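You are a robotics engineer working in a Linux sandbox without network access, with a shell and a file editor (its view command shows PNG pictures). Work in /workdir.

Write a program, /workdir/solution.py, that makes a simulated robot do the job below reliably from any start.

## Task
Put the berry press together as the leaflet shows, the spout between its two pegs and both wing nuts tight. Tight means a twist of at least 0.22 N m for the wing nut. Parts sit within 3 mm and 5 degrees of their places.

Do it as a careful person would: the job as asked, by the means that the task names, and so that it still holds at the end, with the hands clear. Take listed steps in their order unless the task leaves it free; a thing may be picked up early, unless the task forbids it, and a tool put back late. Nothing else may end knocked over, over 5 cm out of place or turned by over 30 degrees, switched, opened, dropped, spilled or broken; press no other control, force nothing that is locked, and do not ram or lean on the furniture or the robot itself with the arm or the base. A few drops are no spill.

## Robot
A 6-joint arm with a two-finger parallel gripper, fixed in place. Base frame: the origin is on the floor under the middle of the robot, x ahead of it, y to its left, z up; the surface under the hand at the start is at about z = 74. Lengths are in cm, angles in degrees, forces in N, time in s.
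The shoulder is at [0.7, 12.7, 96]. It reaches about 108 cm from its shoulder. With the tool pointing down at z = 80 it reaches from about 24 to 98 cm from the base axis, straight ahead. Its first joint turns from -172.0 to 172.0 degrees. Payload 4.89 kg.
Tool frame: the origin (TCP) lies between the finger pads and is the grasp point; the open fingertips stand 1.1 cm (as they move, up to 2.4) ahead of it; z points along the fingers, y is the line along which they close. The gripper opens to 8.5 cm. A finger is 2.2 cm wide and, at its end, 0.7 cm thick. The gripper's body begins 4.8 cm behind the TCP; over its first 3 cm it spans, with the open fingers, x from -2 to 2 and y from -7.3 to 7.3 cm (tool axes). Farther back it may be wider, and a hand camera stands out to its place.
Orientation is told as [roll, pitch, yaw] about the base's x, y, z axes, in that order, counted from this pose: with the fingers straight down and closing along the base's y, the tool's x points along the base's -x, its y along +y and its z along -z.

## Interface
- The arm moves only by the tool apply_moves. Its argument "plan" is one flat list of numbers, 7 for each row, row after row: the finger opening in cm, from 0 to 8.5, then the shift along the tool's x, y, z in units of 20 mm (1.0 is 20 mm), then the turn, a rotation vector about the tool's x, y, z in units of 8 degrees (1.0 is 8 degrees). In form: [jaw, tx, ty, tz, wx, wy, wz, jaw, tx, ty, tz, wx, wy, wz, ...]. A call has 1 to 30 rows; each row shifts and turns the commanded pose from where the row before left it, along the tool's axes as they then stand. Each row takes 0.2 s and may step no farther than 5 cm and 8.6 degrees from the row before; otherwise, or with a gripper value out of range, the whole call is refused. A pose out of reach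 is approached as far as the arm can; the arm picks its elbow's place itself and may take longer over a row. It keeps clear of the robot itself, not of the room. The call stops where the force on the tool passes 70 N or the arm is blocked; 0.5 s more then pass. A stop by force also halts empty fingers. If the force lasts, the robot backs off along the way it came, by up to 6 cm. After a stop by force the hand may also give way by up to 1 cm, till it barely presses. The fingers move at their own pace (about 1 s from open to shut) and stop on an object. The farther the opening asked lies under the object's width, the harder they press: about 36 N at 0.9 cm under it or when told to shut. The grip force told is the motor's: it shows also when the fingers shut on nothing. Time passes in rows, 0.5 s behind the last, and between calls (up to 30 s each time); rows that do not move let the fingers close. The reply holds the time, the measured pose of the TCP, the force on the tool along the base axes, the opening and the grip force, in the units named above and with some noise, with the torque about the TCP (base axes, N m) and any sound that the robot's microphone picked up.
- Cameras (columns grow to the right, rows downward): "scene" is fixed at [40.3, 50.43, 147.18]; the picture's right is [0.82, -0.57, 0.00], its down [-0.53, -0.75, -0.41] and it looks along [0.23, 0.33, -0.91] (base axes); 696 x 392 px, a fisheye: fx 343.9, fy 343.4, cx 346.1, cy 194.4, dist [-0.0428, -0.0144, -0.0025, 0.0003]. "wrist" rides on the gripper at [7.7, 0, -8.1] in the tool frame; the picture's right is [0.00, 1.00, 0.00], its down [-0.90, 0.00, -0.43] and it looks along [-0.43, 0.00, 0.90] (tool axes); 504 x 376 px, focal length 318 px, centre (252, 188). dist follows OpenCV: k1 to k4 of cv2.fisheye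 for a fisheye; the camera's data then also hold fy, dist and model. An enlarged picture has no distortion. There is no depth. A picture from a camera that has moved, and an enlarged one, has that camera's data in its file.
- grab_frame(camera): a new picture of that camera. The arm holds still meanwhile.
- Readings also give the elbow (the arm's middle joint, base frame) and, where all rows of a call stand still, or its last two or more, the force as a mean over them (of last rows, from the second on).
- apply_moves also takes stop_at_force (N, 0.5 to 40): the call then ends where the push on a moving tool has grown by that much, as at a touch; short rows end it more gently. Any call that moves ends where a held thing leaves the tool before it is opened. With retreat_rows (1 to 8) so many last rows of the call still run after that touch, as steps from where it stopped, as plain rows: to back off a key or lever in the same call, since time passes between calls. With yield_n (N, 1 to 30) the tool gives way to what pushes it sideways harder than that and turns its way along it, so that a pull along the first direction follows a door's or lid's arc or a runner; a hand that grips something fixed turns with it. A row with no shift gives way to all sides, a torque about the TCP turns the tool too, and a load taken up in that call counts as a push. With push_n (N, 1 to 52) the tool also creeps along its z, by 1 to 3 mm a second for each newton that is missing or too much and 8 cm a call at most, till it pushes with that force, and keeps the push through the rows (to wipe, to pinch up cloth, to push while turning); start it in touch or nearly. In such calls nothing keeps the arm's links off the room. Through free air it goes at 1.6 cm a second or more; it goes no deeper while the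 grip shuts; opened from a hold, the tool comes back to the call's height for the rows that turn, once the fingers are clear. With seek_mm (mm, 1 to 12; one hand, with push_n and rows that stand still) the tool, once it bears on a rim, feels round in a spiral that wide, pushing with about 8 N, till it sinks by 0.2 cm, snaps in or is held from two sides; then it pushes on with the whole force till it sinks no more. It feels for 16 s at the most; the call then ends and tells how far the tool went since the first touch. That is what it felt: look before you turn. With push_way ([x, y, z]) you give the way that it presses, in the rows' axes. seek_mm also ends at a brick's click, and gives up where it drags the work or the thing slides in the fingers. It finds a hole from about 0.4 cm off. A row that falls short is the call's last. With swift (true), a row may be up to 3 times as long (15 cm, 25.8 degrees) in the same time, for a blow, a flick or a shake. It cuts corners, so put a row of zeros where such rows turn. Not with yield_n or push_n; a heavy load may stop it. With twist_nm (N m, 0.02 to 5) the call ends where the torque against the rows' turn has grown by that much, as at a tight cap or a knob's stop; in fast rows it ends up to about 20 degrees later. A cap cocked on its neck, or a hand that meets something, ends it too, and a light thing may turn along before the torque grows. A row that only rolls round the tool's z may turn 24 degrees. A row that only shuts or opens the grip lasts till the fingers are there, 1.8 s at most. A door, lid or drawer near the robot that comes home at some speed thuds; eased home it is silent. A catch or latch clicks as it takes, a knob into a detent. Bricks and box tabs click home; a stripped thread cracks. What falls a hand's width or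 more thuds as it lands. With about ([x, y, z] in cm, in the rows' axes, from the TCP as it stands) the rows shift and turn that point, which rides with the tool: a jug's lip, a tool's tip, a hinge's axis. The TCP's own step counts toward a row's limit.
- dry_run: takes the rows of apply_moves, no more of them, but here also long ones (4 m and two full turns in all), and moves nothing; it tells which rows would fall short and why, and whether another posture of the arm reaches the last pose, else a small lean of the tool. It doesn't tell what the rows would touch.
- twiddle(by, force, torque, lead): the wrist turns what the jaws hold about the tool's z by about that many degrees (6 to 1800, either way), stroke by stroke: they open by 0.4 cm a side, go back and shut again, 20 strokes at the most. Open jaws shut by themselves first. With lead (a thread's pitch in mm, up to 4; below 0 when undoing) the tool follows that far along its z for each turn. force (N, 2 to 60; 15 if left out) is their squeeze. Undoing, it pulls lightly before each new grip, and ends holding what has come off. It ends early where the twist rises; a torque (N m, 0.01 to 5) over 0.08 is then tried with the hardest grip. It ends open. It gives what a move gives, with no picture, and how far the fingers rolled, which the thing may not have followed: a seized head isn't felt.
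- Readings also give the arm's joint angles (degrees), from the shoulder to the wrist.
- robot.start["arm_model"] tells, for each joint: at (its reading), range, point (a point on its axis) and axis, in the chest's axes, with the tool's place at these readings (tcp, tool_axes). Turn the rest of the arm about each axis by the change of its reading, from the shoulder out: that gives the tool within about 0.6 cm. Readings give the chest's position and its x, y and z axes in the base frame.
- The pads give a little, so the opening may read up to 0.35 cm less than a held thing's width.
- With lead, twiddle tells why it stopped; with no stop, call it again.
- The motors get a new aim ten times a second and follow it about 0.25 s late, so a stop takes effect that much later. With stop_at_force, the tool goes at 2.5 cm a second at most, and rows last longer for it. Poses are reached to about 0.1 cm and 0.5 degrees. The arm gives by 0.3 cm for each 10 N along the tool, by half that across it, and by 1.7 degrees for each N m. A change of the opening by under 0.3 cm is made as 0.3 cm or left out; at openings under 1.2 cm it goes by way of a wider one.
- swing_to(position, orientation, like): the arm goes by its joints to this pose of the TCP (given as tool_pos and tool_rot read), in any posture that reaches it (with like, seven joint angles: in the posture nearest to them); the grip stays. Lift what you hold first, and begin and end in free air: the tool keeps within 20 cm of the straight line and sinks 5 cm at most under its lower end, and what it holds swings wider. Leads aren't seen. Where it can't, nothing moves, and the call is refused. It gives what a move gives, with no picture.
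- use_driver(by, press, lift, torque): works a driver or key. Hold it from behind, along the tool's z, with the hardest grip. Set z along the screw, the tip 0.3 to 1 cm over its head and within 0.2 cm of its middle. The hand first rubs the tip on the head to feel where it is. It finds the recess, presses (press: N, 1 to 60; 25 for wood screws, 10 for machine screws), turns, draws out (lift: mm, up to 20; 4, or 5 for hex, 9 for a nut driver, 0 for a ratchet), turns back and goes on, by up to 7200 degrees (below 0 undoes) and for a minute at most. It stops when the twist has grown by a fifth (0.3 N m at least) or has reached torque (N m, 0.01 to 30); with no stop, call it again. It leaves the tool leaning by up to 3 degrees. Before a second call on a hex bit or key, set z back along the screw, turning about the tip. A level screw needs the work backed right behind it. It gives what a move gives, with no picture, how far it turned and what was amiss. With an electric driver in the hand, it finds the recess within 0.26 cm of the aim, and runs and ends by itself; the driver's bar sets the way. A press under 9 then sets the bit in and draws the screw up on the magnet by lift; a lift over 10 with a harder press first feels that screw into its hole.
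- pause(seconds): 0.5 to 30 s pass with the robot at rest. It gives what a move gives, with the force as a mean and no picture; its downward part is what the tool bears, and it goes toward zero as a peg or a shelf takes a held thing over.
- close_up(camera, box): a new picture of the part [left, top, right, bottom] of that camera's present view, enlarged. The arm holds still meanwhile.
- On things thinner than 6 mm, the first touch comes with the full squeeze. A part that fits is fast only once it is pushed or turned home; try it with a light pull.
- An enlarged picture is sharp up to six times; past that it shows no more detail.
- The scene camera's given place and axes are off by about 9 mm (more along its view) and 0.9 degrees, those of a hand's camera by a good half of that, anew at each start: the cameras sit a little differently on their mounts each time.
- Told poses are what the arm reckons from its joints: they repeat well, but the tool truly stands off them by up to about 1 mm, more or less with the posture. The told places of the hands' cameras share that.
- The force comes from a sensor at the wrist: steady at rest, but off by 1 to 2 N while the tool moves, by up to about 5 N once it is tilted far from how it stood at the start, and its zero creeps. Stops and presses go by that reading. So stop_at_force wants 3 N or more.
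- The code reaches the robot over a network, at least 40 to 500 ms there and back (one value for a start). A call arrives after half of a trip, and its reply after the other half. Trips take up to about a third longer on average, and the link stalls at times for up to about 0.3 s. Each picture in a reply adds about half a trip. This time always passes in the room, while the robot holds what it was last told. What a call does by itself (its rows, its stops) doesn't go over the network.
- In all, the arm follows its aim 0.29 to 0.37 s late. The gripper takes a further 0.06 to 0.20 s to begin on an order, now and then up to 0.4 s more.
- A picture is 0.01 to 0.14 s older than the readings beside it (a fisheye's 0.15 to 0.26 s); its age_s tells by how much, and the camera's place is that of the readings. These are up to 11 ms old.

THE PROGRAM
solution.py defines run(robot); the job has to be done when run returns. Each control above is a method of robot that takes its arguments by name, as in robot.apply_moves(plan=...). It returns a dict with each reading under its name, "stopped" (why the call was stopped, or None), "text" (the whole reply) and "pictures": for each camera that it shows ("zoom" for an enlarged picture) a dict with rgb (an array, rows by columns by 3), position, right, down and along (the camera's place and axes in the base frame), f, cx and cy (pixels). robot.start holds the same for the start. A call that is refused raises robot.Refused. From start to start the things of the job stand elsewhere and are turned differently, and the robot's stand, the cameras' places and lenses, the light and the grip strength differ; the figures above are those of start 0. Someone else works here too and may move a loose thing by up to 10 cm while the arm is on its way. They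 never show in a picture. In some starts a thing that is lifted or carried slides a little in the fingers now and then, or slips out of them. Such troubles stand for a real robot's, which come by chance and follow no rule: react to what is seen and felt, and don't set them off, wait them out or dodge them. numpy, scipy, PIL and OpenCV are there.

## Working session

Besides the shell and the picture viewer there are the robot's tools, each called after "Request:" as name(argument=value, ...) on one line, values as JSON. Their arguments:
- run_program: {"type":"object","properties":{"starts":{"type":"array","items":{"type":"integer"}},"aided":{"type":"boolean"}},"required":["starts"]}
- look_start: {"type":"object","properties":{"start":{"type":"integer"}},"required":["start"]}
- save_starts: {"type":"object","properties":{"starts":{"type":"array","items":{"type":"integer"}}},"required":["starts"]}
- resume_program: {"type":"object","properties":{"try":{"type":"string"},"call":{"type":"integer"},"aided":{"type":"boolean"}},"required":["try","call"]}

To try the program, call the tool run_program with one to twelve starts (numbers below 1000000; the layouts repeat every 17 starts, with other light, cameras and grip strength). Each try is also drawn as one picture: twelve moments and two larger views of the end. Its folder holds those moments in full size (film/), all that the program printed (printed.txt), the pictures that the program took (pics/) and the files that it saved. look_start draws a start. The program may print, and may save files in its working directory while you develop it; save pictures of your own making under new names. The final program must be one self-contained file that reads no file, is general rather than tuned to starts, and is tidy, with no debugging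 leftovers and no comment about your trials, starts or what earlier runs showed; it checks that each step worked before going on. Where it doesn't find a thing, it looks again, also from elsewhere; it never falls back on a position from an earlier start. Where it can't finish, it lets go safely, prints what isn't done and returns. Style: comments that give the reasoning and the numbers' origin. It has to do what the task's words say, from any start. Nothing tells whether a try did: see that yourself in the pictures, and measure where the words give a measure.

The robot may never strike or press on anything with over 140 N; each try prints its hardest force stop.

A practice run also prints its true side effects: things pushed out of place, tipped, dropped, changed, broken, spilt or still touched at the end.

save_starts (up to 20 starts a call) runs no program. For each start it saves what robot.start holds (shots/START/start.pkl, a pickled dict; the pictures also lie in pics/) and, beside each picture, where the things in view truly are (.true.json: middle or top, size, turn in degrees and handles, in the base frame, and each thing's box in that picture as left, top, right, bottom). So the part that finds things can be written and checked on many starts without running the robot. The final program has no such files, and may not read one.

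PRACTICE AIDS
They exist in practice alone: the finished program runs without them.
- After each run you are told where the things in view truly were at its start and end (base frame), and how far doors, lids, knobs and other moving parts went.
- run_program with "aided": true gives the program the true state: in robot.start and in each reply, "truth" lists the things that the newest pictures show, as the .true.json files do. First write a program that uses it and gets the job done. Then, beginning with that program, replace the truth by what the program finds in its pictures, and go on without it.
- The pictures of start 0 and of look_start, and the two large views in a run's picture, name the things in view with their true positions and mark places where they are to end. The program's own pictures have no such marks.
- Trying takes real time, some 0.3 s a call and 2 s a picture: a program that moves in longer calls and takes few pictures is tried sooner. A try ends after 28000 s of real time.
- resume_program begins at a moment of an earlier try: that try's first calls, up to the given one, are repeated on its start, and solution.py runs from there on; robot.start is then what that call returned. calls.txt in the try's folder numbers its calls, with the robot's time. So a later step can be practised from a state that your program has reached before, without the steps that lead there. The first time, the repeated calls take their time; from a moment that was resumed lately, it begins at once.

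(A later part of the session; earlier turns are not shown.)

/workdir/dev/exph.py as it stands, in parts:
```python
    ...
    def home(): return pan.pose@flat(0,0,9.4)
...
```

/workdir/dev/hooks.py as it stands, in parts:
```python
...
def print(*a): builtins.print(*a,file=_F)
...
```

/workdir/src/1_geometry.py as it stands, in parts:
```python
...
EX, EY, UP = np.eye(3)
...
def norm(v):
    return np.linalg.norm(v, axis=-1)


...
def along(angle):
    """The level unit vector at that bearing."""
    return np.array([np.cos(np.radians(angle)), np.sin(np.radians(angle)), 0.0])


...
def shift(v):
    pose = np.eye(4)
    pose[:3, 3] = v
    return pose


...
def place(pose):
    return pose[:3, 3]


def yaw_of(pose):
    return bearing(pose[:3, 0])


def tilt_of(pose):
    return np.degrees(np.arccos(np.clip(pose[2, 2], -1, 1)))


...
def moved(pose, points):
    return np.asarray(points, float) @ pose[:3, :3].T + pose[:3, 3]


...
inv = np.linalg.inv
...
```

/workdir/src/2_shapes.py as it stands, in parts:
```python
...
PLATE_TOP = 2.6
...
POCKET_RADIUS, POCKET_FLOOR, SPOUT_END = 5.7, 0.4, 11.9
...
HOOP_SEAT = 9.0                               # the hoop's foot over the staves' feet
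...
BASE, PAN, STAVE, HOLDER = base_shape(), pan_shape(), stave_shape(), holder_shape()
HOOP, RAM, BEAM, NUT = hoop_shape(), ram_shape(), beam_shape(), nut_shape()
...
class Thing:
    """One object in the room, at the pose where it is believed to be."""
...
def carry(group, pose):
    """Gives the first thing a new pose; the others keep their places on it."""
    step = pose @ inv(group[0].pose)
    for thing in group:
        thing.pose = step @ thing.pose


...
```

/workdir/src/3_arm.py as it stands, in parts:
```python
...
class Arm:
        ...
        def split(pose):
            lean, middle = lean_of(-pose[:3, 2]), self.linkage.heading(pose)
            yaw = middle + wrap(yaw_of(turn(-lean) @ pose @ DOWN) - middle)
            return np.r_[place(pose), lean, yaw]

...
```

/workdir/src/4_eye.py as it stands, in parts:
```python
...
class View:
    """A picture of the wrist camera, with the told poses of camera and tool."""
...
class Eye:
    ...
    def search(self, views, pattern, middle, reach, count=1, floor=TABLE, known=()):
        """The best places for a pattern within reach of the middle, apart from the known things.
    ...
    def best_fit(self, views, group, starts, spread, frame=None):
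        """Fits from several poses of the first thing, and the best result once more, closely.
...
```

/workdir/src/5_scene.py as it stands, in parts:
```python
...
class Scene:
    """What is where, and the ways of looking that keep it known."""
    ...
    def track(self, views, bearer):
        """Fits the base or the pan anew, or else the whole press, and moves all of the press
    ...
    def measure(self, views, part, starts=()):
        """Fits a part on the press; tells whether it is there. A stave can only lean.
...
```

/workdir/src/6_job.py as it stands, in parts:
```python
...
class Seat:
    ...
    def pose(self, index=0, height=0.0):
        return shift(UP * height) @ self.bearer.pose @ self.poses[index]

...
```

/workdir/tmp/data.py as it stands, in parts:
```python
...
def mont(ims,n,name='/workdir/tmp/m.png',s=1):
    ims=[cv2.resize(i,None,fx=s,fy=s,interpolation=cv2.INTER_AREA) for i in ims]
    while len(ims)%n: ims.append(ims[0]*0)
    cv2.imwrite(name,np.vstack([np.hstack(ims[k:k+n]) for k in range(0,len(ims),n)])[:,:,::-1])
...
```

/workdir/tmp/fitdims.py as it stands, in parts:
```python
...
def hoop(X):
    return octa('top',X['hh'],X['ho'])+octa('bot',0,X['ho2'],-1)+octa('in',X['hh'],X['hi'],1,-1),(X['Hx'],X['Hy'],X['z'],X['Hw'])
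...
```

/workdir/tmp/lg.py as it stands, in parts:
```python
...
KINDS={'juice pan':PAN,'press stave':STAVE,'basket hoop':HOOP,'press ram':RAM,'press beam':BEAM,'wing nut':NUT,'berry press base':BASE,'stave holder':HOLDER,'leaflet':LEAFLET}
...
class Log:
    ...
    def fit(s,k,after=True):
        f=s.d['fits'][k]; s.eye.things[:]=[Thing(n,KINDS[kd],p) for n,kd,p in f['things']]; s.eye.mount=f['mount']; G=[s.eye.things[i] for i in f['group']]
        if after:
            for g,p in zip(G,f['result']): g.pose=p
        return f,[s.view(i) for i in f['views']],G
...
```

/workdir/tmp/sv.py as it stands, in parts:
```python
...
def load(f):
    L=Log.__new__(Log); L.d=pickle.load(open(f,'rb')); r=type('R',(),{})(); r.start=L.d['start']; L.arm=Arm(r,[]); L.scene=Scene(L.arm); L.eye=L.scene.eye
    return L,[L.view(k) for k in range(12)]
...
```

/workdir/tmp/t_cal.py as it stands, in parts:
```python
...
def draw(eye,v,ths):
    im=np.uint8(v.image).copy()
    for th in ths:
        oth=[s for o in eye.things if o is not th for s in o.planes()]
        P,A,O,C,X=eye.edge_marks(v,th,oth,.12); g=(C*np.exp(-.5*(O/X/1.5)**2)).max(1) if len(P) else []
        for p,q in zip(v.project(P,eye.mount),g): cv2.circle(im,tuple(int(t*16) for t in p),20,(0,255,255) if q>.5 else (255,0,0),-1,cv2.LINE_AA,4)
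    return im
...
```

```bash
cd /workdir && cat tmp/h318.py; grep -n -i -B1 -A6 "^HOOP\|HOOP_SEAT =" src/2_shapes.py | head -60; grep -n "STAVE_LENGTH\|POCKET_" src/2_shapes.py | head; cat res.sh; ls -t dev | head
```

```text
from lg import *
import json
L=Log('096_start318'); f,V,G=L.fit(2); T=L.eye.things; eye=L.eye
def V(n):
    b=f"/workdir/runs/093_start318/pics/{n}"; j=json.load(open(b[:-4]+'.json')); 
    return j,cv2.imread(b)[...,::-1]
import os
N=sorted((n for n in os.listdir('/workdir/runs/093_start318/pics') if n.endswith('zoom.png')),key=lambda n:int(n.split('_')[0]))
N=[n for n in N if 395<int(n.split('_')[0])<800]; print(N[:9],V(N[0])[0])
v0=L.view(1); rel=inv(v0.told)@v0.tool
def view(n):
    j,im=V(n); v=View(dict(j,rgb=im),np.eye(4),8.5); return View(dict(j,rgb=im),v.told@rel,8.5)
num=lambda n:int(n.split('_')[0])
sets=[N[i:i+3] for i in range(len(N)-2) if num(N[i+2])-num(N[i])<9 and num(N[i+1])-num(N[i])>1]
sc=Scene(L.arm); sc.eye=eye; sc.base=[t for t in T if t.shape is BASE][0]; sc.press=[sc.base]+[t for t in T if t.shape in(PAN,STAVE,HOOP)]
for s in sets:
    W=[view(n) for n in s]; sc.track(W,sc.base); sc.measure(W,G[0]); out=[]
    for st in T:
        if st.shape is STAVE:
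            b=st.pose; e=eye.best_fit(W,[st],[b],(0.15,0.1,0.05,5,1,1),b); c=eye.showing(W,st); t=tilt_of(st.pose)
            if not(e>.5 and c>.15): st.pose=b
            out.append(f'{e:.2f}/{c:.2f}/{t:.1f}'+('' if st.pose is not b else f'!{tilt_of(b):.1f}'))
    print(s[0][:4],*out)
11-HOLDER_SLOTS = [flat(x, y, 0.8, 90) for x in (-7.5, -2.5, 2.5, 7.5) for y in (-3.4, 3.4)]
12:HOOP_SEAT = 9.0                               # the hoop's foot over the staves' feet
13-RAM_SEAT, RAM_HEIGHT = 2.24, 12.0             # the ram stands on the pan's middle plate
14-BEAM_SEAT, BEAM_HEIGHT = PLATE_TOP + RAM_SEAT + RAM_HEIGHT, 2.2
15-HUB_WIDTH = 2.16                              # of a nut, as the fingers read it
16-WING = [(1.05, 0.29), (2.055, 0.66), (2.474, 2.075), (1.784, 2.45), (0.9, 1.35)]
17-
18-
--
190-BASE, PAN, STAVE, HOLDER = base_shape(), pan_shape(), stave_shape(), holder_shape()
191:HOOP, RAM, BEAM, NUT = hoop_shape(), ram_shape(), beam_shape(), nut_shape()
192-LEAFLET = leaflet_shape()
193-
194-
195-def end_over_end(shape):
196-    """Staves and beam are the same upside down."""
197-    return shift(UP * np.vstack(shape.corners)[:, 2].max()) @ turn(EX * 180)
9:POCKET_RADIUS, POCKET_FLOOR, SPOUT_END = 5.7, 0.4, 11.9
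10:STAVE_LENGTH = 11.0
114:    shape.box([0, 0, STAVE_LENGTH / 2], [1.9, 0.5, STAVE_LENGTH / 2], 0.15, True, (0.2, 0.1, 0.5))
#!/bin/bash
# ./res.sh RUN STEP [LASTSTEP] [extra.py]: builds a solution that resumes at that step; prints the call number
cd /workdir
python3 - "$@" <<'P'
import sys,pickle
run,k=sys.argv[1],int(sys.argv[2]); last=int(sys.argv[3]) if len(sys.argv)>3 else 99
raw=open(f'runs/{run}/state{k}.pkl','rb').read(); d=pickle.loads(raw)
open('dev/resume.py','w').write(f'''
DEV['first'],DEV['last']={k},{last}
_jrun=Job.run
def _resumed(s):
    open('in.pkl','wb').write({raw!r}); load_state(s,'in.pkl'); _jrun(s)
Job.run=_resumed
''')
print('resume',run,'call',d['calls'])
P
./build.sh dev/hooks.py $4 dev/resume.py
resume.py
short2.py
short.py
lay.py
cfg.py
hooks.py
lostram.py
lost.py
exp.py
drop.py
```

```bash
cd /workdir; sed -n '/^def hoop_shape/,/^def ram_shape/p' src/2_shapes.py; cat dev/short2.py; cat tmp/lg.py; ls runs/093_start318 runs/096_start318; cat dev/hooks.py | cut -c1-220
```

```text
def hoop_shape():
    shape = Shape()
    for yaw in range(0, 360, 45):
        wall = [(5.35, -2.216), (6.65, -2.755), (6.65, 2.755), (5.35, 2.216)]
        shape.solid(wall, 2.0, 2.3, turn(UP * yaw))
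        shape.solid(rectangle(0.2, 2.6, 6.45), 0, 2.0, turn(UP * yaw))
    shape.octagon(2.3, 6.65)
    shape.octagon(0, 6.65, up=-1)
    shape.octagon(2.3, 5.35, out=-1)
    shape.octagon(2.0, 5.35, up=-1, out=-1)
    return shape


def ram_shape():

_fh=Job.fit_hoop
def fit_hoop(s):
    DEV['hoops']=DEV.get('hoops',0)+1
    if DEV['hoops']==1: s.arm.aim=s.arm.pose; _fh(s)
Job.fit_hoop=fit_hoop
_g=Arm.grip
def grip(s,o):
    _g(s,o)
    if o==8.35: _log('   SP',s.gap,s.reading['grasp_force'],s.reading['ft_force'],np.round(place(inv(DEV['job'].scene.base.pose)@s.pose),2),round(wrap(yaw_of(s.pose@DOWN)-yaw_of(DEV['job'].scene.base.pose)+90)))
Arm.grip=grip
import sys,time,glob,pickle,cv2,numpy as np
np.set_printoptions(suppress=True,precision=2,linewidth=170)
exec(''.join(open(f).read() for f in sorted(glob.glob('/workdir/src/[0-9]_*.py'))))
KINDS={'juice pan':PAN,'press stave':STAVE,'basket hoop':HOOP,'press ram':RAM,'press beam':BEAM,'wing nut':NUT,'berry press base':BASE,'stave holder':HOLDER,'leaflet':LEAFLET}
def mont(ims,n,name='/workdir/tmp/m.png',s=1):
    ims=[cv2.resize(i,(int(504*s),int(376*s)),interpolation=cv2.INTER_AREA if s<1 else cv2.INTER_CUBIC) for i in ims]
    while len(ims)%n: ims.append(ims[0]*0)
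    cv2.imwrite(name,np.vstack([np.hstack(ims[k:k+n]) for k in range(0,len(ims),n)])[:,:,::-1])
class Log:
    def __init__(s,run):
        s.d=pickle.load(open(glob.glob(f'/workdir/runs/{run}/log.pkl')[0],'rb')); r=type('R',(),{})(); r.start=s.d['start']; s.arm=Arm(r,[]); s.eye=Eye(s.arm)
    def view(s,k):
        e=s.d['views'][k]; v=View(dict(e['pic'],rgb=cv2.imdecode(e['pic']['rgb'],1)),e['tool'],e['gap']); v.truth=e['truth']; return v
    def fit(s,k,after=True):
        f=s.d['fits'][k]; s.eye.things[:]=[Thing(n,KINDS[kd],p) for n,kd,p in f['things']]; s.eye.mount=f['mount']; G=[s.eye.things[i] for i in f['group']]
        if after:
            for g,p in zip(G,f['result']): g.pose=p
        return f,[s.view(i) for i in f['views']],G
    def draw(s,v,ths,sc=1):
        eye=s.eye; im=cv2.resize(np.uint8(v.image),None,fx=sc,fy=sc,interpolation=cv2.INTER_CUBIC)
        for th in ths:
            oth=[q for o in eye.things if o is not th for q in o.planes()]
            P,A,O,C,X=eye.edge_marks(v,th,oth,.12); g=(C*np.exp(-.5*(O/X/1.5)**2)).max(1) if len(P) else []
            for p,q in zip(v.project(P,eye.mount),g): cv2.circle(im,tuple(int(((t+.5)*sc-.5)*16) for t in p),20,(0,255,255) if q>.5 else (255,0,0),-1,cv2.LINE_AA,4)
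        return im
if __name__=='__main__':
    # lg.py run ncols scale f12 v30 ...
    L=Log(sys.argv[1]); I=[]; sc=float(sys.argv[3])
    for a in sys.argv[4:]:
        if a[0]=='v': I.append(np.uint8(L.view(int(a[1:])).image))
        else: f,V,G=L.fit(int(a[1:])); I+=[L.draw(v,G,max(sc,1)) for v in V]
    mont(I,int(sys.argv[2]),s=sc)
runs/093_start318:
calls.txt
film
film.png
pics
printed.txt
solution.py
state11.pkl

runs/096_start318:
calls.txt
dev.txt
film
film.png
in.pkl
log.pkl
pics
printed.txt
solution.py
state11.pkl

# ======================= development hooks =======================
import pickle, traceback, time as _time
KINDS={'juice pan':PAN,'press stave':STAVE,'basket hoop':HOOP,'press ram':RAM,'press beam':BEAM,'wing nut':NUT,'berry press base':BASE,'stave holder':HOLDER,'leaflet':LEAFLET}
DEV=dict(views=[],fits=[],truth=[],calls=0,job=None)
import builtins
_F=open('dev.txt','w',buffering=1)
def print(*a): builtins.print(*a,file=_F)
def _log(*a):
    print(f"[{DEV['calls']} {DEV['job'].arm.reading['time_s']:.0f}s v{len(DEV['views'])-1}]",*a)
class _Robot:
    def __init__(s,r): s.r=r; s.start=r.start; s.Refused=r.Refused
    def __getattr__(s,n):
        f=getattr(s.r,n)
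        def g(**k):
            DEV['calls']+=1; r=f(**k)
            if r.get('pictures') and 'truth' in r:
                DEV['truth']=r['truth']
                if DEV.get('step')==0:
                    T=DEV.setdefault('t0',[]); T+=[t for t in r['truth'] if not any(u['name']==t['name'] and norm(np.subtract(u['centre'],t['centre']))<1 for u in T)]; pickle.dump(T,open('truth0.pkl','wb'))
            if n=='dry_run' and 'fall short' in r['text']: _log('   DRY',r['text'][:200].replace('\n',' '))
            if n!='dry_run':
                t=r['text']; known=('time_s','tool_','ft_','finger_gap','grasp_force','joint','elbow','chest')
                extra=[l for l in t.split('\n') if l and not l.startswith(known+('mean force',))]
                if n=='apply_moves' and extra: _log('   >',' | '.join(extra).replace("; the commanded pose now lies on the row's line, as far along as the tool got",'').replace('the force on the tool changed by as much a
            return r
        return g
_view_of=Eye.view_of
def view_of(s,reply,name):
    v=_view_of(s,reply,name); p=reply['pictures'][name]; v.no=len(DEV['views']); v.truth=reply.get('truth',[])
    DEV['views'].append(dict(pic=dict(p,rgb=cv2.imencode('.jpg',p['rgb'],[1,97])[1]),tool=v.tool,gap=s.arm.gap,truth=v.truth)); return v
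Eye.view_of=view_of
def true_mid(th):
    c=np.vstack(th.shape.corners); m=(c.min(0)+c.max(0))/2
    if th.shape is PAN: m=np.array([0,-1.8,1.42])
    return moved(th.pose,m)
def versus(th,truth):
    T=[t for t in truth if KINDS.get(t['name']) is th.shape]
    if not T: return ''
    m=true_mid(th); t=min(T,key=lambda t:norm(m-t['centre'])); per={HOOP:45,RAM:1e-3,PAN:360,BASE:360}.get(th.shape,180)
    e=m-t['centre']; return f"err({e[0]:.2f},{e[1]:.2f},{e[2]:.2f} w{wrap(yaw_of(th.pose)-t['yaw'],per):.1f} t{tilt_of(th.pose):.1f}/{t['tilt']})"
_best_fit=Eye.best_fit
def best_fit(s,views,group,starts,spread,frame=None):
    rec=dict(views=[v.no for v in views],group=[s.things.index(g) for g in group],things=[(t.name,[k for k,v in KINDS.items() if v is t.shape][0],t.pose) for t in s.things],starts=starts,spread=spread,frame=frame,mount=s
    b=group[0].pose; q=_best_fit(s,views,group,starts,spread,frame); rec['result']=[g.pose for g in group]; DEV['fits'].append(rec)
    d=inv(frame if frame is not None else shift(place(b))); d=d@group[0].pose@inv(b)@inv(d)
    _log(f"  fit{len(DEV['fits'])-1} {group[0].name}{'+' if len(group)>1 else ''} {q:.2f} by",np.round(place(d),2),np.round(rotvec(d),1),versus(group[0],views[-1].truth)); return q
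Eye.best_fit=best_fit
def report(truth=None):
    job=DEV['job']; truth=truth or DEV['truth']; B=job.scene.base.pose; out=[]
    tb=[t for t in truth if t['name']=='berry press base']
    if tb: B=at(np.r_[tb[0]['centre'][:2],TABLE],B) if norm((place(B)-tb[0]['centre'])[:2])>.15 else B
    for t in truth:
        p=moved(inv(B),t['centre']); S=KINDS.get(t['name']); w=t['yaw']-yaw_of(B)
        if abs(p[0])>12 or abs(p[1])>9 or S is BASE: continue
        if S is STAVE:
            a=round(bearing(p)/45)*45; e=p-along(a)*5.7; out.append(f"s{a%360}({e@along(a):.2f},{e@along(a+90):.2f},{p[2]-8.5:.1f} t{t['tilt']})")
        else:
            e=p-{PAN:[0,-1.8,4.02],HOOP:[0,0,13.15],RAM:[0,0,10.84],BEAM:[0,0,17.94],NUT:[np.sign(p[0])*10.4,0,20.26]}.get(S,0)
            out.append(f"{t['name'].split()[-1]}({e[0]:.2f},{e[1]:.2f},{e[2]:.2f} w{wrap(w,{HOOP:45,BEAM:180,PAN:360}.get(S,1e-3)):.0f} t{t['tilt']})")
    _log('TRUE',' '.join(sorted(out)))
def _wrap(cls,name,after=None):
    f=getattr(cls,name)
    def g(s,*a,**k):
        _log(name,*[getattr(x,'name',x) for x in a if isinstance(x,(Thing,int,float))]); r=f(s,*a,**k)
        if after: after(s,r,*a)
        return r
    g.__name__=name; setattr(cls,name,g)
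def _chosen(s,r,part,seat,*a):
    g=part.pose@seat.pose; _log(f'  grip {seat.kind} cost {seat.cost:.1f} at',np.round(place(g),1))
_wrap(Hand,'take',_chosen); _wrap(Hand,'make_handy'); _wrap(Hand,'put'); _wrap(Hand,'park'); _wrap(Job,'press_down'); _wrap(Job,'spread'); _wrap(Job,'screw'); _wrap(Scene,'locate'); _wrap(Scene,'survey'); _wrap(Scene,'lo
def _lost(s,*a):
    r=s.arm.robot.grab_frame(camera='scene')['truth']+s.arm.robot.grab_frame(camera='wrist')['truth']
    _log('AROUND',sorted({(t['name'].split()[-1],*t['centre'],t['yaw'],t['tilt']) for t in r if t['tilt']>3 or norm((place(s.arm.pose)-t['centre'])[:2])<9 and t['name']!='berry press base'}))
_wrap(Hand,'recover',_lost)
_wrap(Hand,'aim_at',lambda s,*a:_log('  load',s.arm.reading['ft_force'],s.arm.reading['grasp_force'],s.arm.gap))
_init=Job.__init__
def init(s,robot): _init(s,robot); DEV['job']=s
Job.__init__=init
_run=run
def run(robot):
    t0=_time.process_time()
    try: _run(_Robot(robot))
    except Exception: print('CRASH',traceback.format_exc()[-900:]); builtins.print('CRASH',traceback.format_exc()[-120:])
    try:
        r=robot.grab_frame(camera='wrist'); T=r.get('truth',[]); r=robot.grab_frame(camera='scene'); T+=[t for t in r.get('truth',[]) if t not in T]
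        if T: report(T)
    except Exception as e: print('no report',e)
    pickle.dump(dict(views=DEV['views'],fits=DEV['fits'],start={k:v for k,v in robot.start.items() if k!='pictures'}),open('log.pkl','wb')); print(f'cpu {_time.process_time()-t0:.0f}s')

def _state(job):
    sc,arm=job.scene,job.arm; ix=lambda L:[sc.things.index(t) for t in L]
    return dict(things=[(t.name,[k for k,v in KINDS.items() if v is t.shape][0],t.pose) for t in sc.things],press=ix(sc.press),stock=ix(sc.stock),seen=ix(sc.seen),spots=sc.spots,seats=[(sc.things.index(p),sc.things.index
_persist=Job.persist
def persist(s,step,*a):
    if step.__name__!='recover':
        k=DEV['step']=DEV.get('step',-1)+1
        if not DEV.get('first',0)<=k<=DEV.get('last',99): return True
        _log('==== STEP',k,step.__name__,*a)
        if s.scene.things: pickle.dump(_state(s),open(f'state{k}.pkl','wb'))
    return _persist(s,step,*a)
Job.persist=persist
def load_state(job,path):
    d=pickle.load(open(path,'rb')); sc,arm=job.scene,job.arm
    sc.things[:]=[Thing(n,KINDS[k],p) for n,k,p in d['things']]; T=sc.things
    sc.press=[T[i] for i in d['press']]; sc.stock=[T[i] for i in d['stock']]; sc.seen=[T[i] for i in d['seen']]; sc.spots=d['spots']; job.seats={T[i]:Seat(T[j],P,0,0) for i,j,P in d['seats']}
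    sc.base,sc.holder=sc.all_of(BASE)+sc.all_of(HOLDER); job.scene.eye.mount=d['mount']; arm.aim=d['aim']; arm.jaw=d['jaw']; DEV['calls']=d['calls']; job.scene.eye.snap()

_miss=Seat.miss
_inplace=Job.in_place
def in_place(s,part,views):
    r=_inplace(s,part,views); _log('  placed?',part.name,r,np.round(s.seats[part].miss(part),2),round(tilt_of(part.pose),1)); return r
Job.in_place=in_place
_rest=Arm.rest
def rest(s):
    r=_rest(s); _log('  rest torque',r['ft_torque'][2],'roll',s.roll,'force',r['ft_force']); return r
Arm.rest=rest
_wrap(Job,'nut_height',lambda s,r,*a:_log('  nut height',round(r,2)))
_note=Arm.note
def note(s,reading):
    h=s.held
    try: _note(s,reading)
    except Setback: _log('SLIP',h.name,np.round(place(h.pose),1),'tool',reading['tool_pos']); raise
Arm.note=note
_gauge=Hand.gauge
def gauge(s,seat,hold):
    seen=(s.arm.hold-hold)[2,3]; _gauge(s,seat,hold); _log(f'  GAUGE seen {seen:.2f} felt {(s.arm.hold-hold)[2,3]:.2f}')
Hand.gauge=gauge
_release=Hand.release
def release(s):
    a=s.arm; _log(f'  SHORT {a.held.name} {(a.pose@a.hold-a.held.pose)[2,3]:.2f}'); _release(s)
Hand.release=release
_showing=Eye.showing
def showing(s,views,th):
    r=_showing(s,views,th); _log(f'  COLOUR {th.name} {len(views)} {r:.2f}'); return r
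Eye.showing=showing
_wrap(Job,'push_pan_back',lambda s,r,*a:_log('  PUSHED' if r else '  pan ok',np.round(place(inv(s.scene.base.pose)@s.one(PAN).pose),2)))
```

```bash
cd /workdir/tmp && cat > h328.py <<'E'
from lg import *
import json,os
R='/workdir/runs/097_start328'
L=Log('083_start124'); eye=L.eye; d=pickle.load(open('/workdir/runs/083_start124/state11.pkl','rb'))
eye.things[:]=[Thing(n,KINDS[k],p) for n,k,p in d['things']]; T=eye.things
v0=L.view(1); rel=inv(v0.told)@v0.tool
def view(n):
    b=f"{R}/pics/{n}"; j=json.load(open(b[:-4]+'.json')); im=cv2.imread(b)[...,::-1]
    v=View(dict(j,rgb=im),np.eye(4),8.5); return View(dict(j,rgb=im),v.told@rel,8.5)
num=lambda n:int(n.split('_')[0])
N=sorted((n for n in os.listdir(R+'/pics') if n.endswith('.png') and num(n)>0),key=num)
print(N[:20])
k=[i for i,n in enumerate(N) if 'zoom' in n][5]
W=[view(n) for n in N[:k+1]]
base=[t for t in T if t.shape is BASE][0]; press=[T[i] for i in d['press']]; all_=list(T); b0=base.pose
T[:]=[base]
eye.fit(W,[base],(1.2,1.2,0,0,0,3),None,(0.8,0.8,1,0.8,0.8,0.8)); print(eye.fit(W,[base],(0.2,0.2,0,0,0,0.5),None,(0.3,)*6),place(base.pose),yaw_of(base.pose))
T[:]=all_; b1=base.pose; base.pose=b0; carry(press,b1)
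d['things']=[(n,k,t.pose) for (n,k,_),t in zip(d['things'],T)]; d['mount']=eye.mount; d['calls']=496; d['seen']=[]
pickle.dump(d,open(R+'/state11.pkl','wb'))
print([(t.name,np.round(place(t.pose)[:2])) for t in T if t not in press])
sc=Scene(L.arm); sc.eye=eye; sc.base=base; hoop=[t for t in T if t.shape is HOOP][0]; sc.press=press+[hoop]; pan=[t for t in T if t.shape is PAN][0]
for s in ((554,557,560),(573,576,579)):
    W=[view(f'{n}_zoom.png') for n in s]; home=pan.pose@shift(UP*(POCKET_FLOOR+HOOP_SEAT)); hoop.pose=shift(UP*1.3)@home
    sc.track(W,base); print(sc.measure(W,pan),place(inv(base.pose)@pan.pose))
    print(sc.measure(W,hoop,[shift(UP*z)@home for z in (0,.7,2)]))
    top=[along(a)*6+UP*2.3 for a in range(0,360,45)]; e=moved(inv(home)@hoop.pose,top)-top
    print(e[:,2],e.mean(0),tilt_of(hoop.pose))
    print([(sc.measure(W,t),np.round(moved(inv(home)@t.pose,UP*11),2)) for t in T if t.shape is STAVE])
E
OMP_NUM_THREADS=1 timeout 250 python3 h328.py
cat > hh.py <<'E'
from lg import *
out=[]
for f in sorted(glob.glob('/workdir/runs/08[13]_start*/log.pkl'))+glob.glob('/workdir/runs/079_start*/log.pkl'):
    d=pickle.load(open(f,'rb')); row=[]
    for q in d['fits']:
        n,k,p=q['things'][q['group'][0]]
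        if k=='basket hoop' and len(q['views'])==3 and tuple(q['spread'])==(0.5,0.5,0.5,3,3,3):
            P=q['result'][0]; z=moved(P,[along(a)*6+UP*2.3 for a in range(0,360,45)])[:,2]-(74+PLATE_TOP+POCKET_FLOOR+HOOP_SEAT+2.3); row.append(f'{z.max():.2f}/{z.min():.2f}')
    print(f.split('/')[3],*row[:4])
E
OMP_NUM_THREADS=1 timeout 200 python3 hh.py
```

```text
['006_wrist.png', '009_wrist.png', '013_wrist.png', '017_wrist.png', '020_wrist.png', '024_wrist.png', '028_wrist.png', '031_wrist.png', '035_wrist.png', '039_wrist.png', '043_wrist.png', '046_wrist.png', '051_zoom.png', '055_zoom.png', '059_zoom.png', '063_zoom.png', '067_zoom.png', '071_zoom.png', '077_wrist.png', '078_zoom.png']
0.6585661749693951 [51.77 39.55 73.99] -45.11010582780176
[('stave holder', array([30., 52.])), ('hoop', array([35., 76.])), ('ram', array([16., 65.])), ('beam', array([79., 14.])), ('wing nut', array([89., 31.])), ('wing nut', array([77.,  2.])), ('leaflet', array([64., 60.]))]
True [ 0.09 -0.14  2.76]
False
[1.29 1.29 1.29 1.29 1.29 1.29 1.29 1.29] [-0.01  0.01  1.29] 0.1968443393857095
[(np.False_, array([5.81, 0.04, 2.05])), (np.True_, array([-5.64, -0.08,  2.04])), (np.True_, array([0.08, 5.81, 2.04])), (np.True_, array([3.79, 3.73, 2.03])), (np.True_, array([-3.94,  4.01,  2.04])), (np.True_, array([-3.78, -3.86,  2.05])), (np.False_, array([ 4.08, -4.1 ,  2.06])), (np.False_, array([ 0.  , -5.64,  2.06]))]
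True [0.03 0.03 2.73]
True
[-0.02 -0.03 -0.05 -0.08 -0.1  -0.1  -0.07 -0.04] [-0.72  0.55 -0.06] 0.27009846333745535
[(np.False_, array([5.65, 0.08, 1.95])), (np.True_, array([-5.81,  0.15,  1.92])), (np.True_, array([-0.04,  5.6 ,  1.96])), (np.True_, array([3.97, 4.12, 1.97])), (np.True_, array([-4.13,  4.31,  1.95])), (np.True_, array([-4.14, -3.89,  1.91])), (np.True_, array([ 3.37, -3.47,  1.9 ])), (np.True_, array([-0.19, -5.38,  1.91]))]
081_start103 1.36/0.33 0.12/0.06 0.09/0.01 0.07/0.02
081_start104 1.50/0.37 0.10/0.06 0.08/0.00 0.06/-0.02
081_start105 0.13/0.08 0.18/0.12
081_start106 0.09/0.04 0.10/0.02 0.11/0.03 0.11/0.01
081_start107 1.50/0.59 0.35/0.09 0.31/0.07 0.30/0.07
081_start108 1.44/0.55 0.41/0.03 0.06/0.05 0.09/0.08
081_start109 1.45/0.10 0.08/-0.00 0.04/0.03
081_start110 0.06/-0.04 0.12/0.00 0.02/-0.04
081_start111 0.06/-0.00 0.10/-0.08 0.10/-0.00
081_start112 1.34/0.36 0.06/0.03 0.10/0.08 0.11/0.09
081_start113 1.19/0.32 0.05/0.02 0.07/0.06 0.08/0.04
081_start46 0.99/0.05 0.08/0.07 0.07/0.04 0.07/0.01
083_start114 1.40/0.37 0.07/0.02 0.06/-0.01
083_start115 0.79/0.02 0.08/0.04 0.14/0.04 0.12/0.04
083_start116 1.36/0.58 0.09/0.08 0.04/0.03
083_start117 0.93/-0.22 0.12/0.04 0.13/0.05
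083_start118 0.91/0.11 0.03/-0.03 0.04/-0.04 0.05/-0.01
083_start119 1.36/0.41 0.07/-0.02 0.08/-0.02 0.10/0.02
083_start120 1.42/0.47 0.03/-0.01 0.09/-0.00
083_start121 0.06/-0.03 0.10/-0.01 0.07/-0.02
083_start122 1.37/0.38 0.09/0.05
083_start123 0.05/0.00 0.05/0.01 0.04/0.02 0.00/-0.07
083_start124 1.52/0.50 0.06/0.03 0.11/0.04
083_start125 1.01/0.05 0.09/0.01 0.10/0.04
079_start49 0.14/0.07 0.15/0.12 0.13/0.05
079_start4 0.85/0.05 0.10/0.07
079_start34 1.40/0.37 0.09/0.03 0.05/-0.00 0.06/0.03
079_start48 1.44/0.49 0.17/0.06 0.16/0.07 0.13/0.06
079_start15 1.42/0.67 0.16/0.11 0.13/0.06
079_start14 1.24/-0.12 0.10/0.06 0.14/0.08 0.09/0.06
079_start46 0.95/0.04 0.96/0.04 0.97/0.05 0.96/0.05
079_start12 1.28/0.32 0.06/0.01 0.06/0.03 0.07/0.04
```

```bash
cd /workdir/tmp && python3 - <<'E'
s=open('h328.py').read(); i=s.index("    print(sc.measure(W,hoop")
s=s[:i]+'''    top=[along(a)*6+UP*2.3 for a in range(0,360,45)]; res=[]
    for z,x,y in product((0,1,2),(0,-.5),(0,.5)):
        p=home@shift([x,y,z]); q=eye.best_fit(W,[hoop],[p],(0.5,0.5,0.5,3,3,3),shift(place(p)+UP*1.15)); e=moved(inv(home)@hoop.pose,top)-top
        print(z,x,y,round(q,2),e[:,2].max().round(2),e[:,2].min().round(2),e.mean(0)); res.append((q,hoop.pose))
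    hoop.pose=max(res,key=lambda r:r[0])[1]; I+=[L.draw(v,[hoop]) for v in W]
mont(I,3,s=.9)
'''
s=s.replace("for s in ((554","I=[]\nfor s in ((554")
open('h328b.py','w').write(s)
E
OMP_NUM_THREADS=1 timeout 250 python3 h328b.py | tail -26; sed -n '/def best_fit/,/def showing/p' ../src/4_eye.py
```

```text
True [ 0.09 -0.14  2.76]
0 0 0 0.31 -0.09 -0.15 [ 0.11 -0.13 -0.12]
0 0 0.5 0.47 0.33 0.06 [-0.64  0.87  0.2 ]
0 -0.5 0 0.52 0.6 0.14 [-0.72  0.81  0.37]
0 -0.5 0.5 0.67 0.98 0.11 [-0.77  0.84  0.54]
1 0 0 0.39 0.85 0.62 [-0.41  0.47  0.74]
1 0 0.5 0.84 1.27 0.03 [-0.8   0.89  0.65]
1 -0.5 0 0.51 0.82 0.57 [-0.71  0.76  0.69]
1 -0.5 0.5 0.84 1.27 0.03 [-0.8   0.89  0.65]
2 0 0 0.3 2.02 1.76 [ 0.05 -0.41  1.89]
2 0 0.5 0.24 2.37 2.21 [-0.29  0.77  2.29]
2 -0.5 0 0.28 1.54 1.49 [-0.02 -0.19  1.51]
2 -0.5 0.5 0.28 1.75 1.58 [-1.05  0.73  1.66]
True [0.03 0.03 2.73]
0 0 0 0.29 -0.03 -0.06 [ 0.01 -0.2  -0.04]
0 0 0.5 0.81 -0.02 -0.1 [-0.72  0.55 -0.06]
0 -0.5 0 0.81 -0.02 -0.1 [-0.73  0.55 -0.06]
0 -0.5 0.5 0.8 -0.03 -0.09 [-0.72  0.55 -0.06]
1 0 0 0.79 -0.02 -0.07 [-0.7   0.56 -0.05]
1 0 0.5 0.81 -0.01 -0.1 [-0.73  0.55 -0.06]
1 -0.5 0 0.8 -0.01 -0.1 [-0.73  0.55 -0.06]
1 -0.5 0.5 0.81 -0.01 -0.1 [-0.73  0.55 -0.06]
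2 0 0 0.25 1.68 1.4 [-0.33 -0.43  1.54]
2 0 0.5 0.21 1.6 1.57 [-0.36  0.55  1.58]
2 -0.5 0 0.23 1.72 1.61 [-0.37 -0.44  1.66]
2 -0.5 0.5 0.26 1.91 1.58 [-1.14  0.32  1.74]
    def best_fit(self, views, group, starts, spread, frame=None):
        """Fits from several poses of the first thing, and the best result once more, closely.

        A highlight beside an edge can pass for it, so staying near the first pose gets a bonus.
        """
        carry(group, starts[0])
        results = [(self.fit(views, group, np.array(spread) / 3, frame) + 0.05, group[0].pose)]
        for start in starts:
            carry(group, start)
            results.append((self.fit(views, group, spread, frame), group[0].pose))
        carry(group, max(results, key=lambda result: result[0])[1])
        return self.fit(views, group, np.array(spread) / 3, frame)

    def best_change(self, slopes, offsets, clear, exact, total, window, widely):
        """The change that puts most points on a clear step: the best of many guesses, each
        improved by least squares with ever less patience for points that lie off."""
        def match(changes, width):
            misses = offsets - (changes @ slopes.T)[..., None]
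            return misses, clear * np.exp(-0.5 * (misses / width) ** 2)

        guesses = np.zeros((1, 12))
        if widely:
            tried = self.random.uniform(-1, 1, (2000, 12))
            scores = np.concatenate([match(part, np.hypot(window / 8, exact))[1].max(2).sum(1)
                                     for part in np.split(tried, 20)])
            guesses = np.vstack([guesses, tried[np.argsort(-scores)[:11]]])
        for slack in window / 4 * 0.65 ** np.arange(10):
            width = np.hypot(slack, exact)
            misses, weights = match(guesses, width)
            nearest = weights.argmax(2)[..., None]
            misses, weights = (np.take_along_axis(v, nearest, 2)[..., 0] for v in (misses, weights))
            weighted = slopes.T * weights[:, None] / (3 * width.T) ** 2   # neighbours err alike
            pull = weighted @ misses[..., None] - 4 * (total + guesses)[..., None]
            guesses = guesses + np.linalg.solve(weighted @ slopes + 4 * np.eye(12), pull)[..., 0]
        agree = match(guesses, 1.5 * exact)[1].max(2)
        best = agree.sum(1).argmax()
        return guesses[best], agree[best]


def filling(shape, random, count=70):
    """Points all over the coloured part of a shape; of the pan, that is only its rim."""
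    if shape is PAN:
        return np.array([along(360 * k / count) * 8.03 + UP * 2.8 for k in range(count)])
    corners = np.vstack(shape.corners)
    points = random.uniform(corners.min(0), corners.max(0), (20000, 3))
    depth = -Solids(shape.solids).distance(points)
    points, spread = points[(depth > 0) & (depth < 0.2)], [0]
    nearest = np.full(len(points), np.inf)
    while len(spread) < count:
        nearest = np.minimum(nearest, norm(points - points[spread[-1]]))
        spread.append(nearest.argmax())
    return points[spread]


COLOURS = {BASE: 'green', HOOP: 'green', PAN: 'blue', NUT: 'brass',
           STAVE: 'wood', HOLDER: 'wood', RAM: 'wood', BEAM: 'wood'}


class Pattern:
    """Where a part shows its colour (positive weights) and where not, at some heights.

    The search tries the yaws. Colour leaves some doubt, so the edges are then fitted from
    each of the variants, which are poses of the part in the pattern's frame.
    """

    def __init__(self, yaws, variants, *layers):
        self.yaws, self.variants = list(yaws), variants
        self.layers = [(colour, height, np.array(points), weight)
                       for colour, height, points, weight in layers]


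def turns(period=360, step=360):
    return [turn(UP * yaw) for yaw in range(0, period, step)]


def ring(*radii):
    return [along(a)[:2] * r for r in radii for a in np.arange(0, 360, 20 / max(r, 1))]


def patch(half_x, half_y, x=0.0, y=0.0):
    return list(product(x + np.linspace(-half_x, half_x, int(4 * half_x) + 2),
                        y + np.linspace(-half_y, half_y, int(4 * half_y) + 2)))


def border(half_x, half_y):
    return [(x, y) for x, y in patch(half_x, half_y) if min(half_x - abs(x), half_y - abs(y)) < 0.6]


PATTERNS = {
    BASE: Pattern(range(0, 180, 4), turns(), ('green', 1.6, patch(12.2, 9.2), 0.5),
                  ('green', 1.6, border(12.2, 9.2), 0.5), ('green', 1.6, border(14, 11), -1)),
    PAN: Pattern([0], turns(360, 15),             # the rim is thin, so it shows faintly
                 ('blue', 2.85, ring(8.03), 4), ('blue', 2.85, ring(6.8, 9.2), -4)),
    HOOP: Pattern([0], turns(45, 9), ('green', 1.5, ring(5.8, 6.3), 1),
                  ('green', 1.5, ring(2, 4), -0.5), ('green', 1.5, ring(8), -0.5)),
    RAM: Pattern([0], turns(), ('wood', 1.0, ring(2, 3.5, 4.5), 0.6),
                 ('wood', 1.0, ring(6, 6.5), -1), ('wood', 6.0, ring(0.5, 1.2), 0.2),
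                 ('wood', 11.0, ring(0.5, 1.2), 0.2)),
    BEAM: Pattern(range(0, 180, 3), [shift(EX * x) for x in (0, -2.4, -1.2, 1.2, 2.4)],
                  ('wood', 1.1, patch(12.2, 1.6), 1), ('wood', 1.1, border(13.8, 3.2), -1)),
    NUT: Pattern(range(0, 180, 12), turns(180, 20), ('brass', 0.8, ring(0.8), 0.75),
                 ('brass', 1.6, patch(0.4, 0, 1.7) + patch(0.4, 0, -1.7), 0.5),
                 ('brass', 0.8, ring(3.5), -1.25)),
    HOLDER: Pattern(range(0, 180, 4), turns(), ('wood', 0.8, patch(9.2, 5.7), 0.5),
                    ('wood', 0.8, border(9.2, 5.7), 0.5), ('wood', 0.8, border(10.8, 7.3), -1)),
    # A white card with three dark drawings.
    LEAFLET: Pattern(range(0, 360, 4), [turn(UP * yaw) for yaw in (0, -5, 5)],
                     *(('white', 4.6, patch(2.5, 0.5, x, 2.3), 0.2) for x in (-18, 0, 18)),
                     ('white', 4.6, patch(2.5, 0.5, -10, 2.3) + patch(3, 0.5, 10, 2.3), -0.6),
                     ('white', 4.6, patch(0.6, 0.5, -23, 2.3) + patch(0.6, 0.5, 23, 2.3), -0.2),
                     ('white', 19, patch(0.6, 0.3, -19.8, 9.6) + patch(0.6, 0.3, 19.8, 9.6), 0.4),
                     ('white', 19, [(-15.3, 9.6), (-23, 9.6), (23, 9.6)], -0.3)),
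}
```

View /workdir/tmp/m.png

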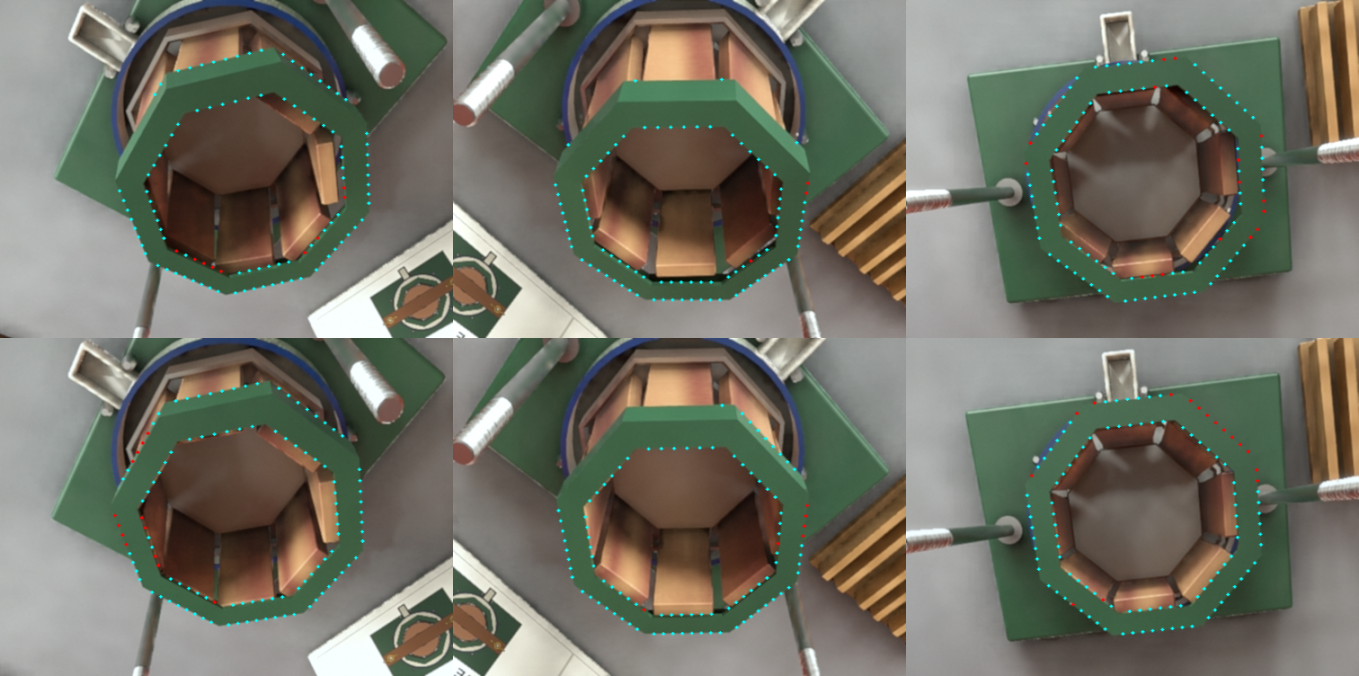

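```bash
cd /workdir/tmp && cat > hh.py <<'E'
from lg import *
import re
for f in sorted(glob.glob('/workdir/runs/08[13]_start*/log.pkl'))+glob.glob('/workdir/runs/079_start*/log.pkl'):
    d=pickle.load(open(f,'rb')); row=[]; on=False
    for l in open(f.replace('log.pkl','dev.txt')):
        if '==== STEP' in l: on='fit_hoop' in l
        if not on: continue
        if m:=re.search(r'fit(\d+) hoop',l):
            q=d['fits'][int(m[1])]
            if len(q['views'])==3 and tuple(q['spread'])==(0.5,0.5,0.5,3,3,3):
                c=sum(place(p) for n,k,p in q['things'] if n in('pan','base'))/2
                P=q['result'][0]; t=moved(P,[along(a)*6+UP*2.3 for a in range(0,360,45)]); z=t[:,2]-(74+PLATE_TOP+POCKET_FLOOR+HOOP_SEAT+2.3); row.append(f'z{z.max():.1f}o{norm((t.mean(0)-c)[:2]):.2f}')
        elif '] press_down' in l: row.append('P')
        elif '] spread' in l: row.append('S')
    print(f.split('/')[3],*row[:14])
E
OMP_NUM_THREADS=1 timeout 200 python3 hh.py
```

```text
081_start103 z1.4o1.02 P S z0.1o0.21 P S z0.1o0.08
081_start104 z1.5o1.03 P S z0.1o0.21 P S z0.1o0.11
081_start105 z0.1o0.71 S z0.2o0.14
081_start106 z0.1o0.74 S z0.1o0.10 P S z0.1o0.10
081_start107 z1.5o0.70 P S z0.3o0.20 P S z0.3o0.30 P S z0.3o0.32 P S z0.3o0.23 P
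081_start108 z1.4o0.64 P S z0.4o0.48 P S z0.1o0.21 P S z0.1o0.21
081_start109 z1.5o0.99 P S z0.1o0.12
081_start110 z0.1o0.75 S z0.1o0.17
081_start111 z0.1o0.37 S z0.1o0.15
081_start112 z1.3o0.98 P S z0.1o0.33 P S z0.1o0.12 P S z0.1o0.10
081_start113 z1.2o0.93 P S z0.0o0.24 P S z0.1o0.24 P S z0.1o0.16 P S z0.0o0.13
081_start46 z1.0o0.67 P S z0.1o0.11 P S z0.1o0.05
083_start114 z1.4o0.97 P S z0.1o0.10
083_start115 z0.8o0.78 P S z0.1o0.35 P S z0.1o0.22 P S z0.1o0.22 P S z0.1o0.13
083_start116 z1.4o0.61 P S z0.1o0.14
083_start117 z0.9o0.99 P S z0.1o0.12
083_start118 z0.9o1.01 P S z0.0o0.18 P S z0.0o0.11
083_start119 z1.4o0.96 P S z0.1o0.30 P S z0.1o0.22
083_start120 z1.4o0.77 P S z0.0o0.05
083_start121 z0.1o0.79 S z0.1o0.20
083_start122 z1.4o0.93 P S z0.1o0.04
083_start123 z0.0o0.72 S z0.0o0.13 P S z0.0o0.08
083_start124 z1.5o0.94 P S z0.1o0.07
083_start125 z1.0o1.00 P S z0.1o0.07
079_start49 z0.1o0.80 S z0.1o0.12
079_start4 z0.9o0.63 P S z0.1o0.11
079_start34 z1.4o1.01 P S z0.1o0.34 P S z0.1o0.15
079_start48 z1.4o1.10 P S z0.2o0.13 P S z0.2o0.10
079_start15 z1.4o0.63 P S z0.2o0.14
079_start14 z1.2o1.09 P S z0.1o0.32 P S z0.1o0.36 P S z0.1o0.13
079_start46 z1.0o0.42 P z1.0o0.43 P z1.0o0.42 P z1.0o0.42 P z0.9o0.41 P z1.0o0.42 P z1.0o0.42 P
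079_start12 z1.3o0.73 P S z0.1o0.13 S z0.1o0.09 S z0.1o0.12 S z0.1o0.18 P S z0.1o0.04 S
```

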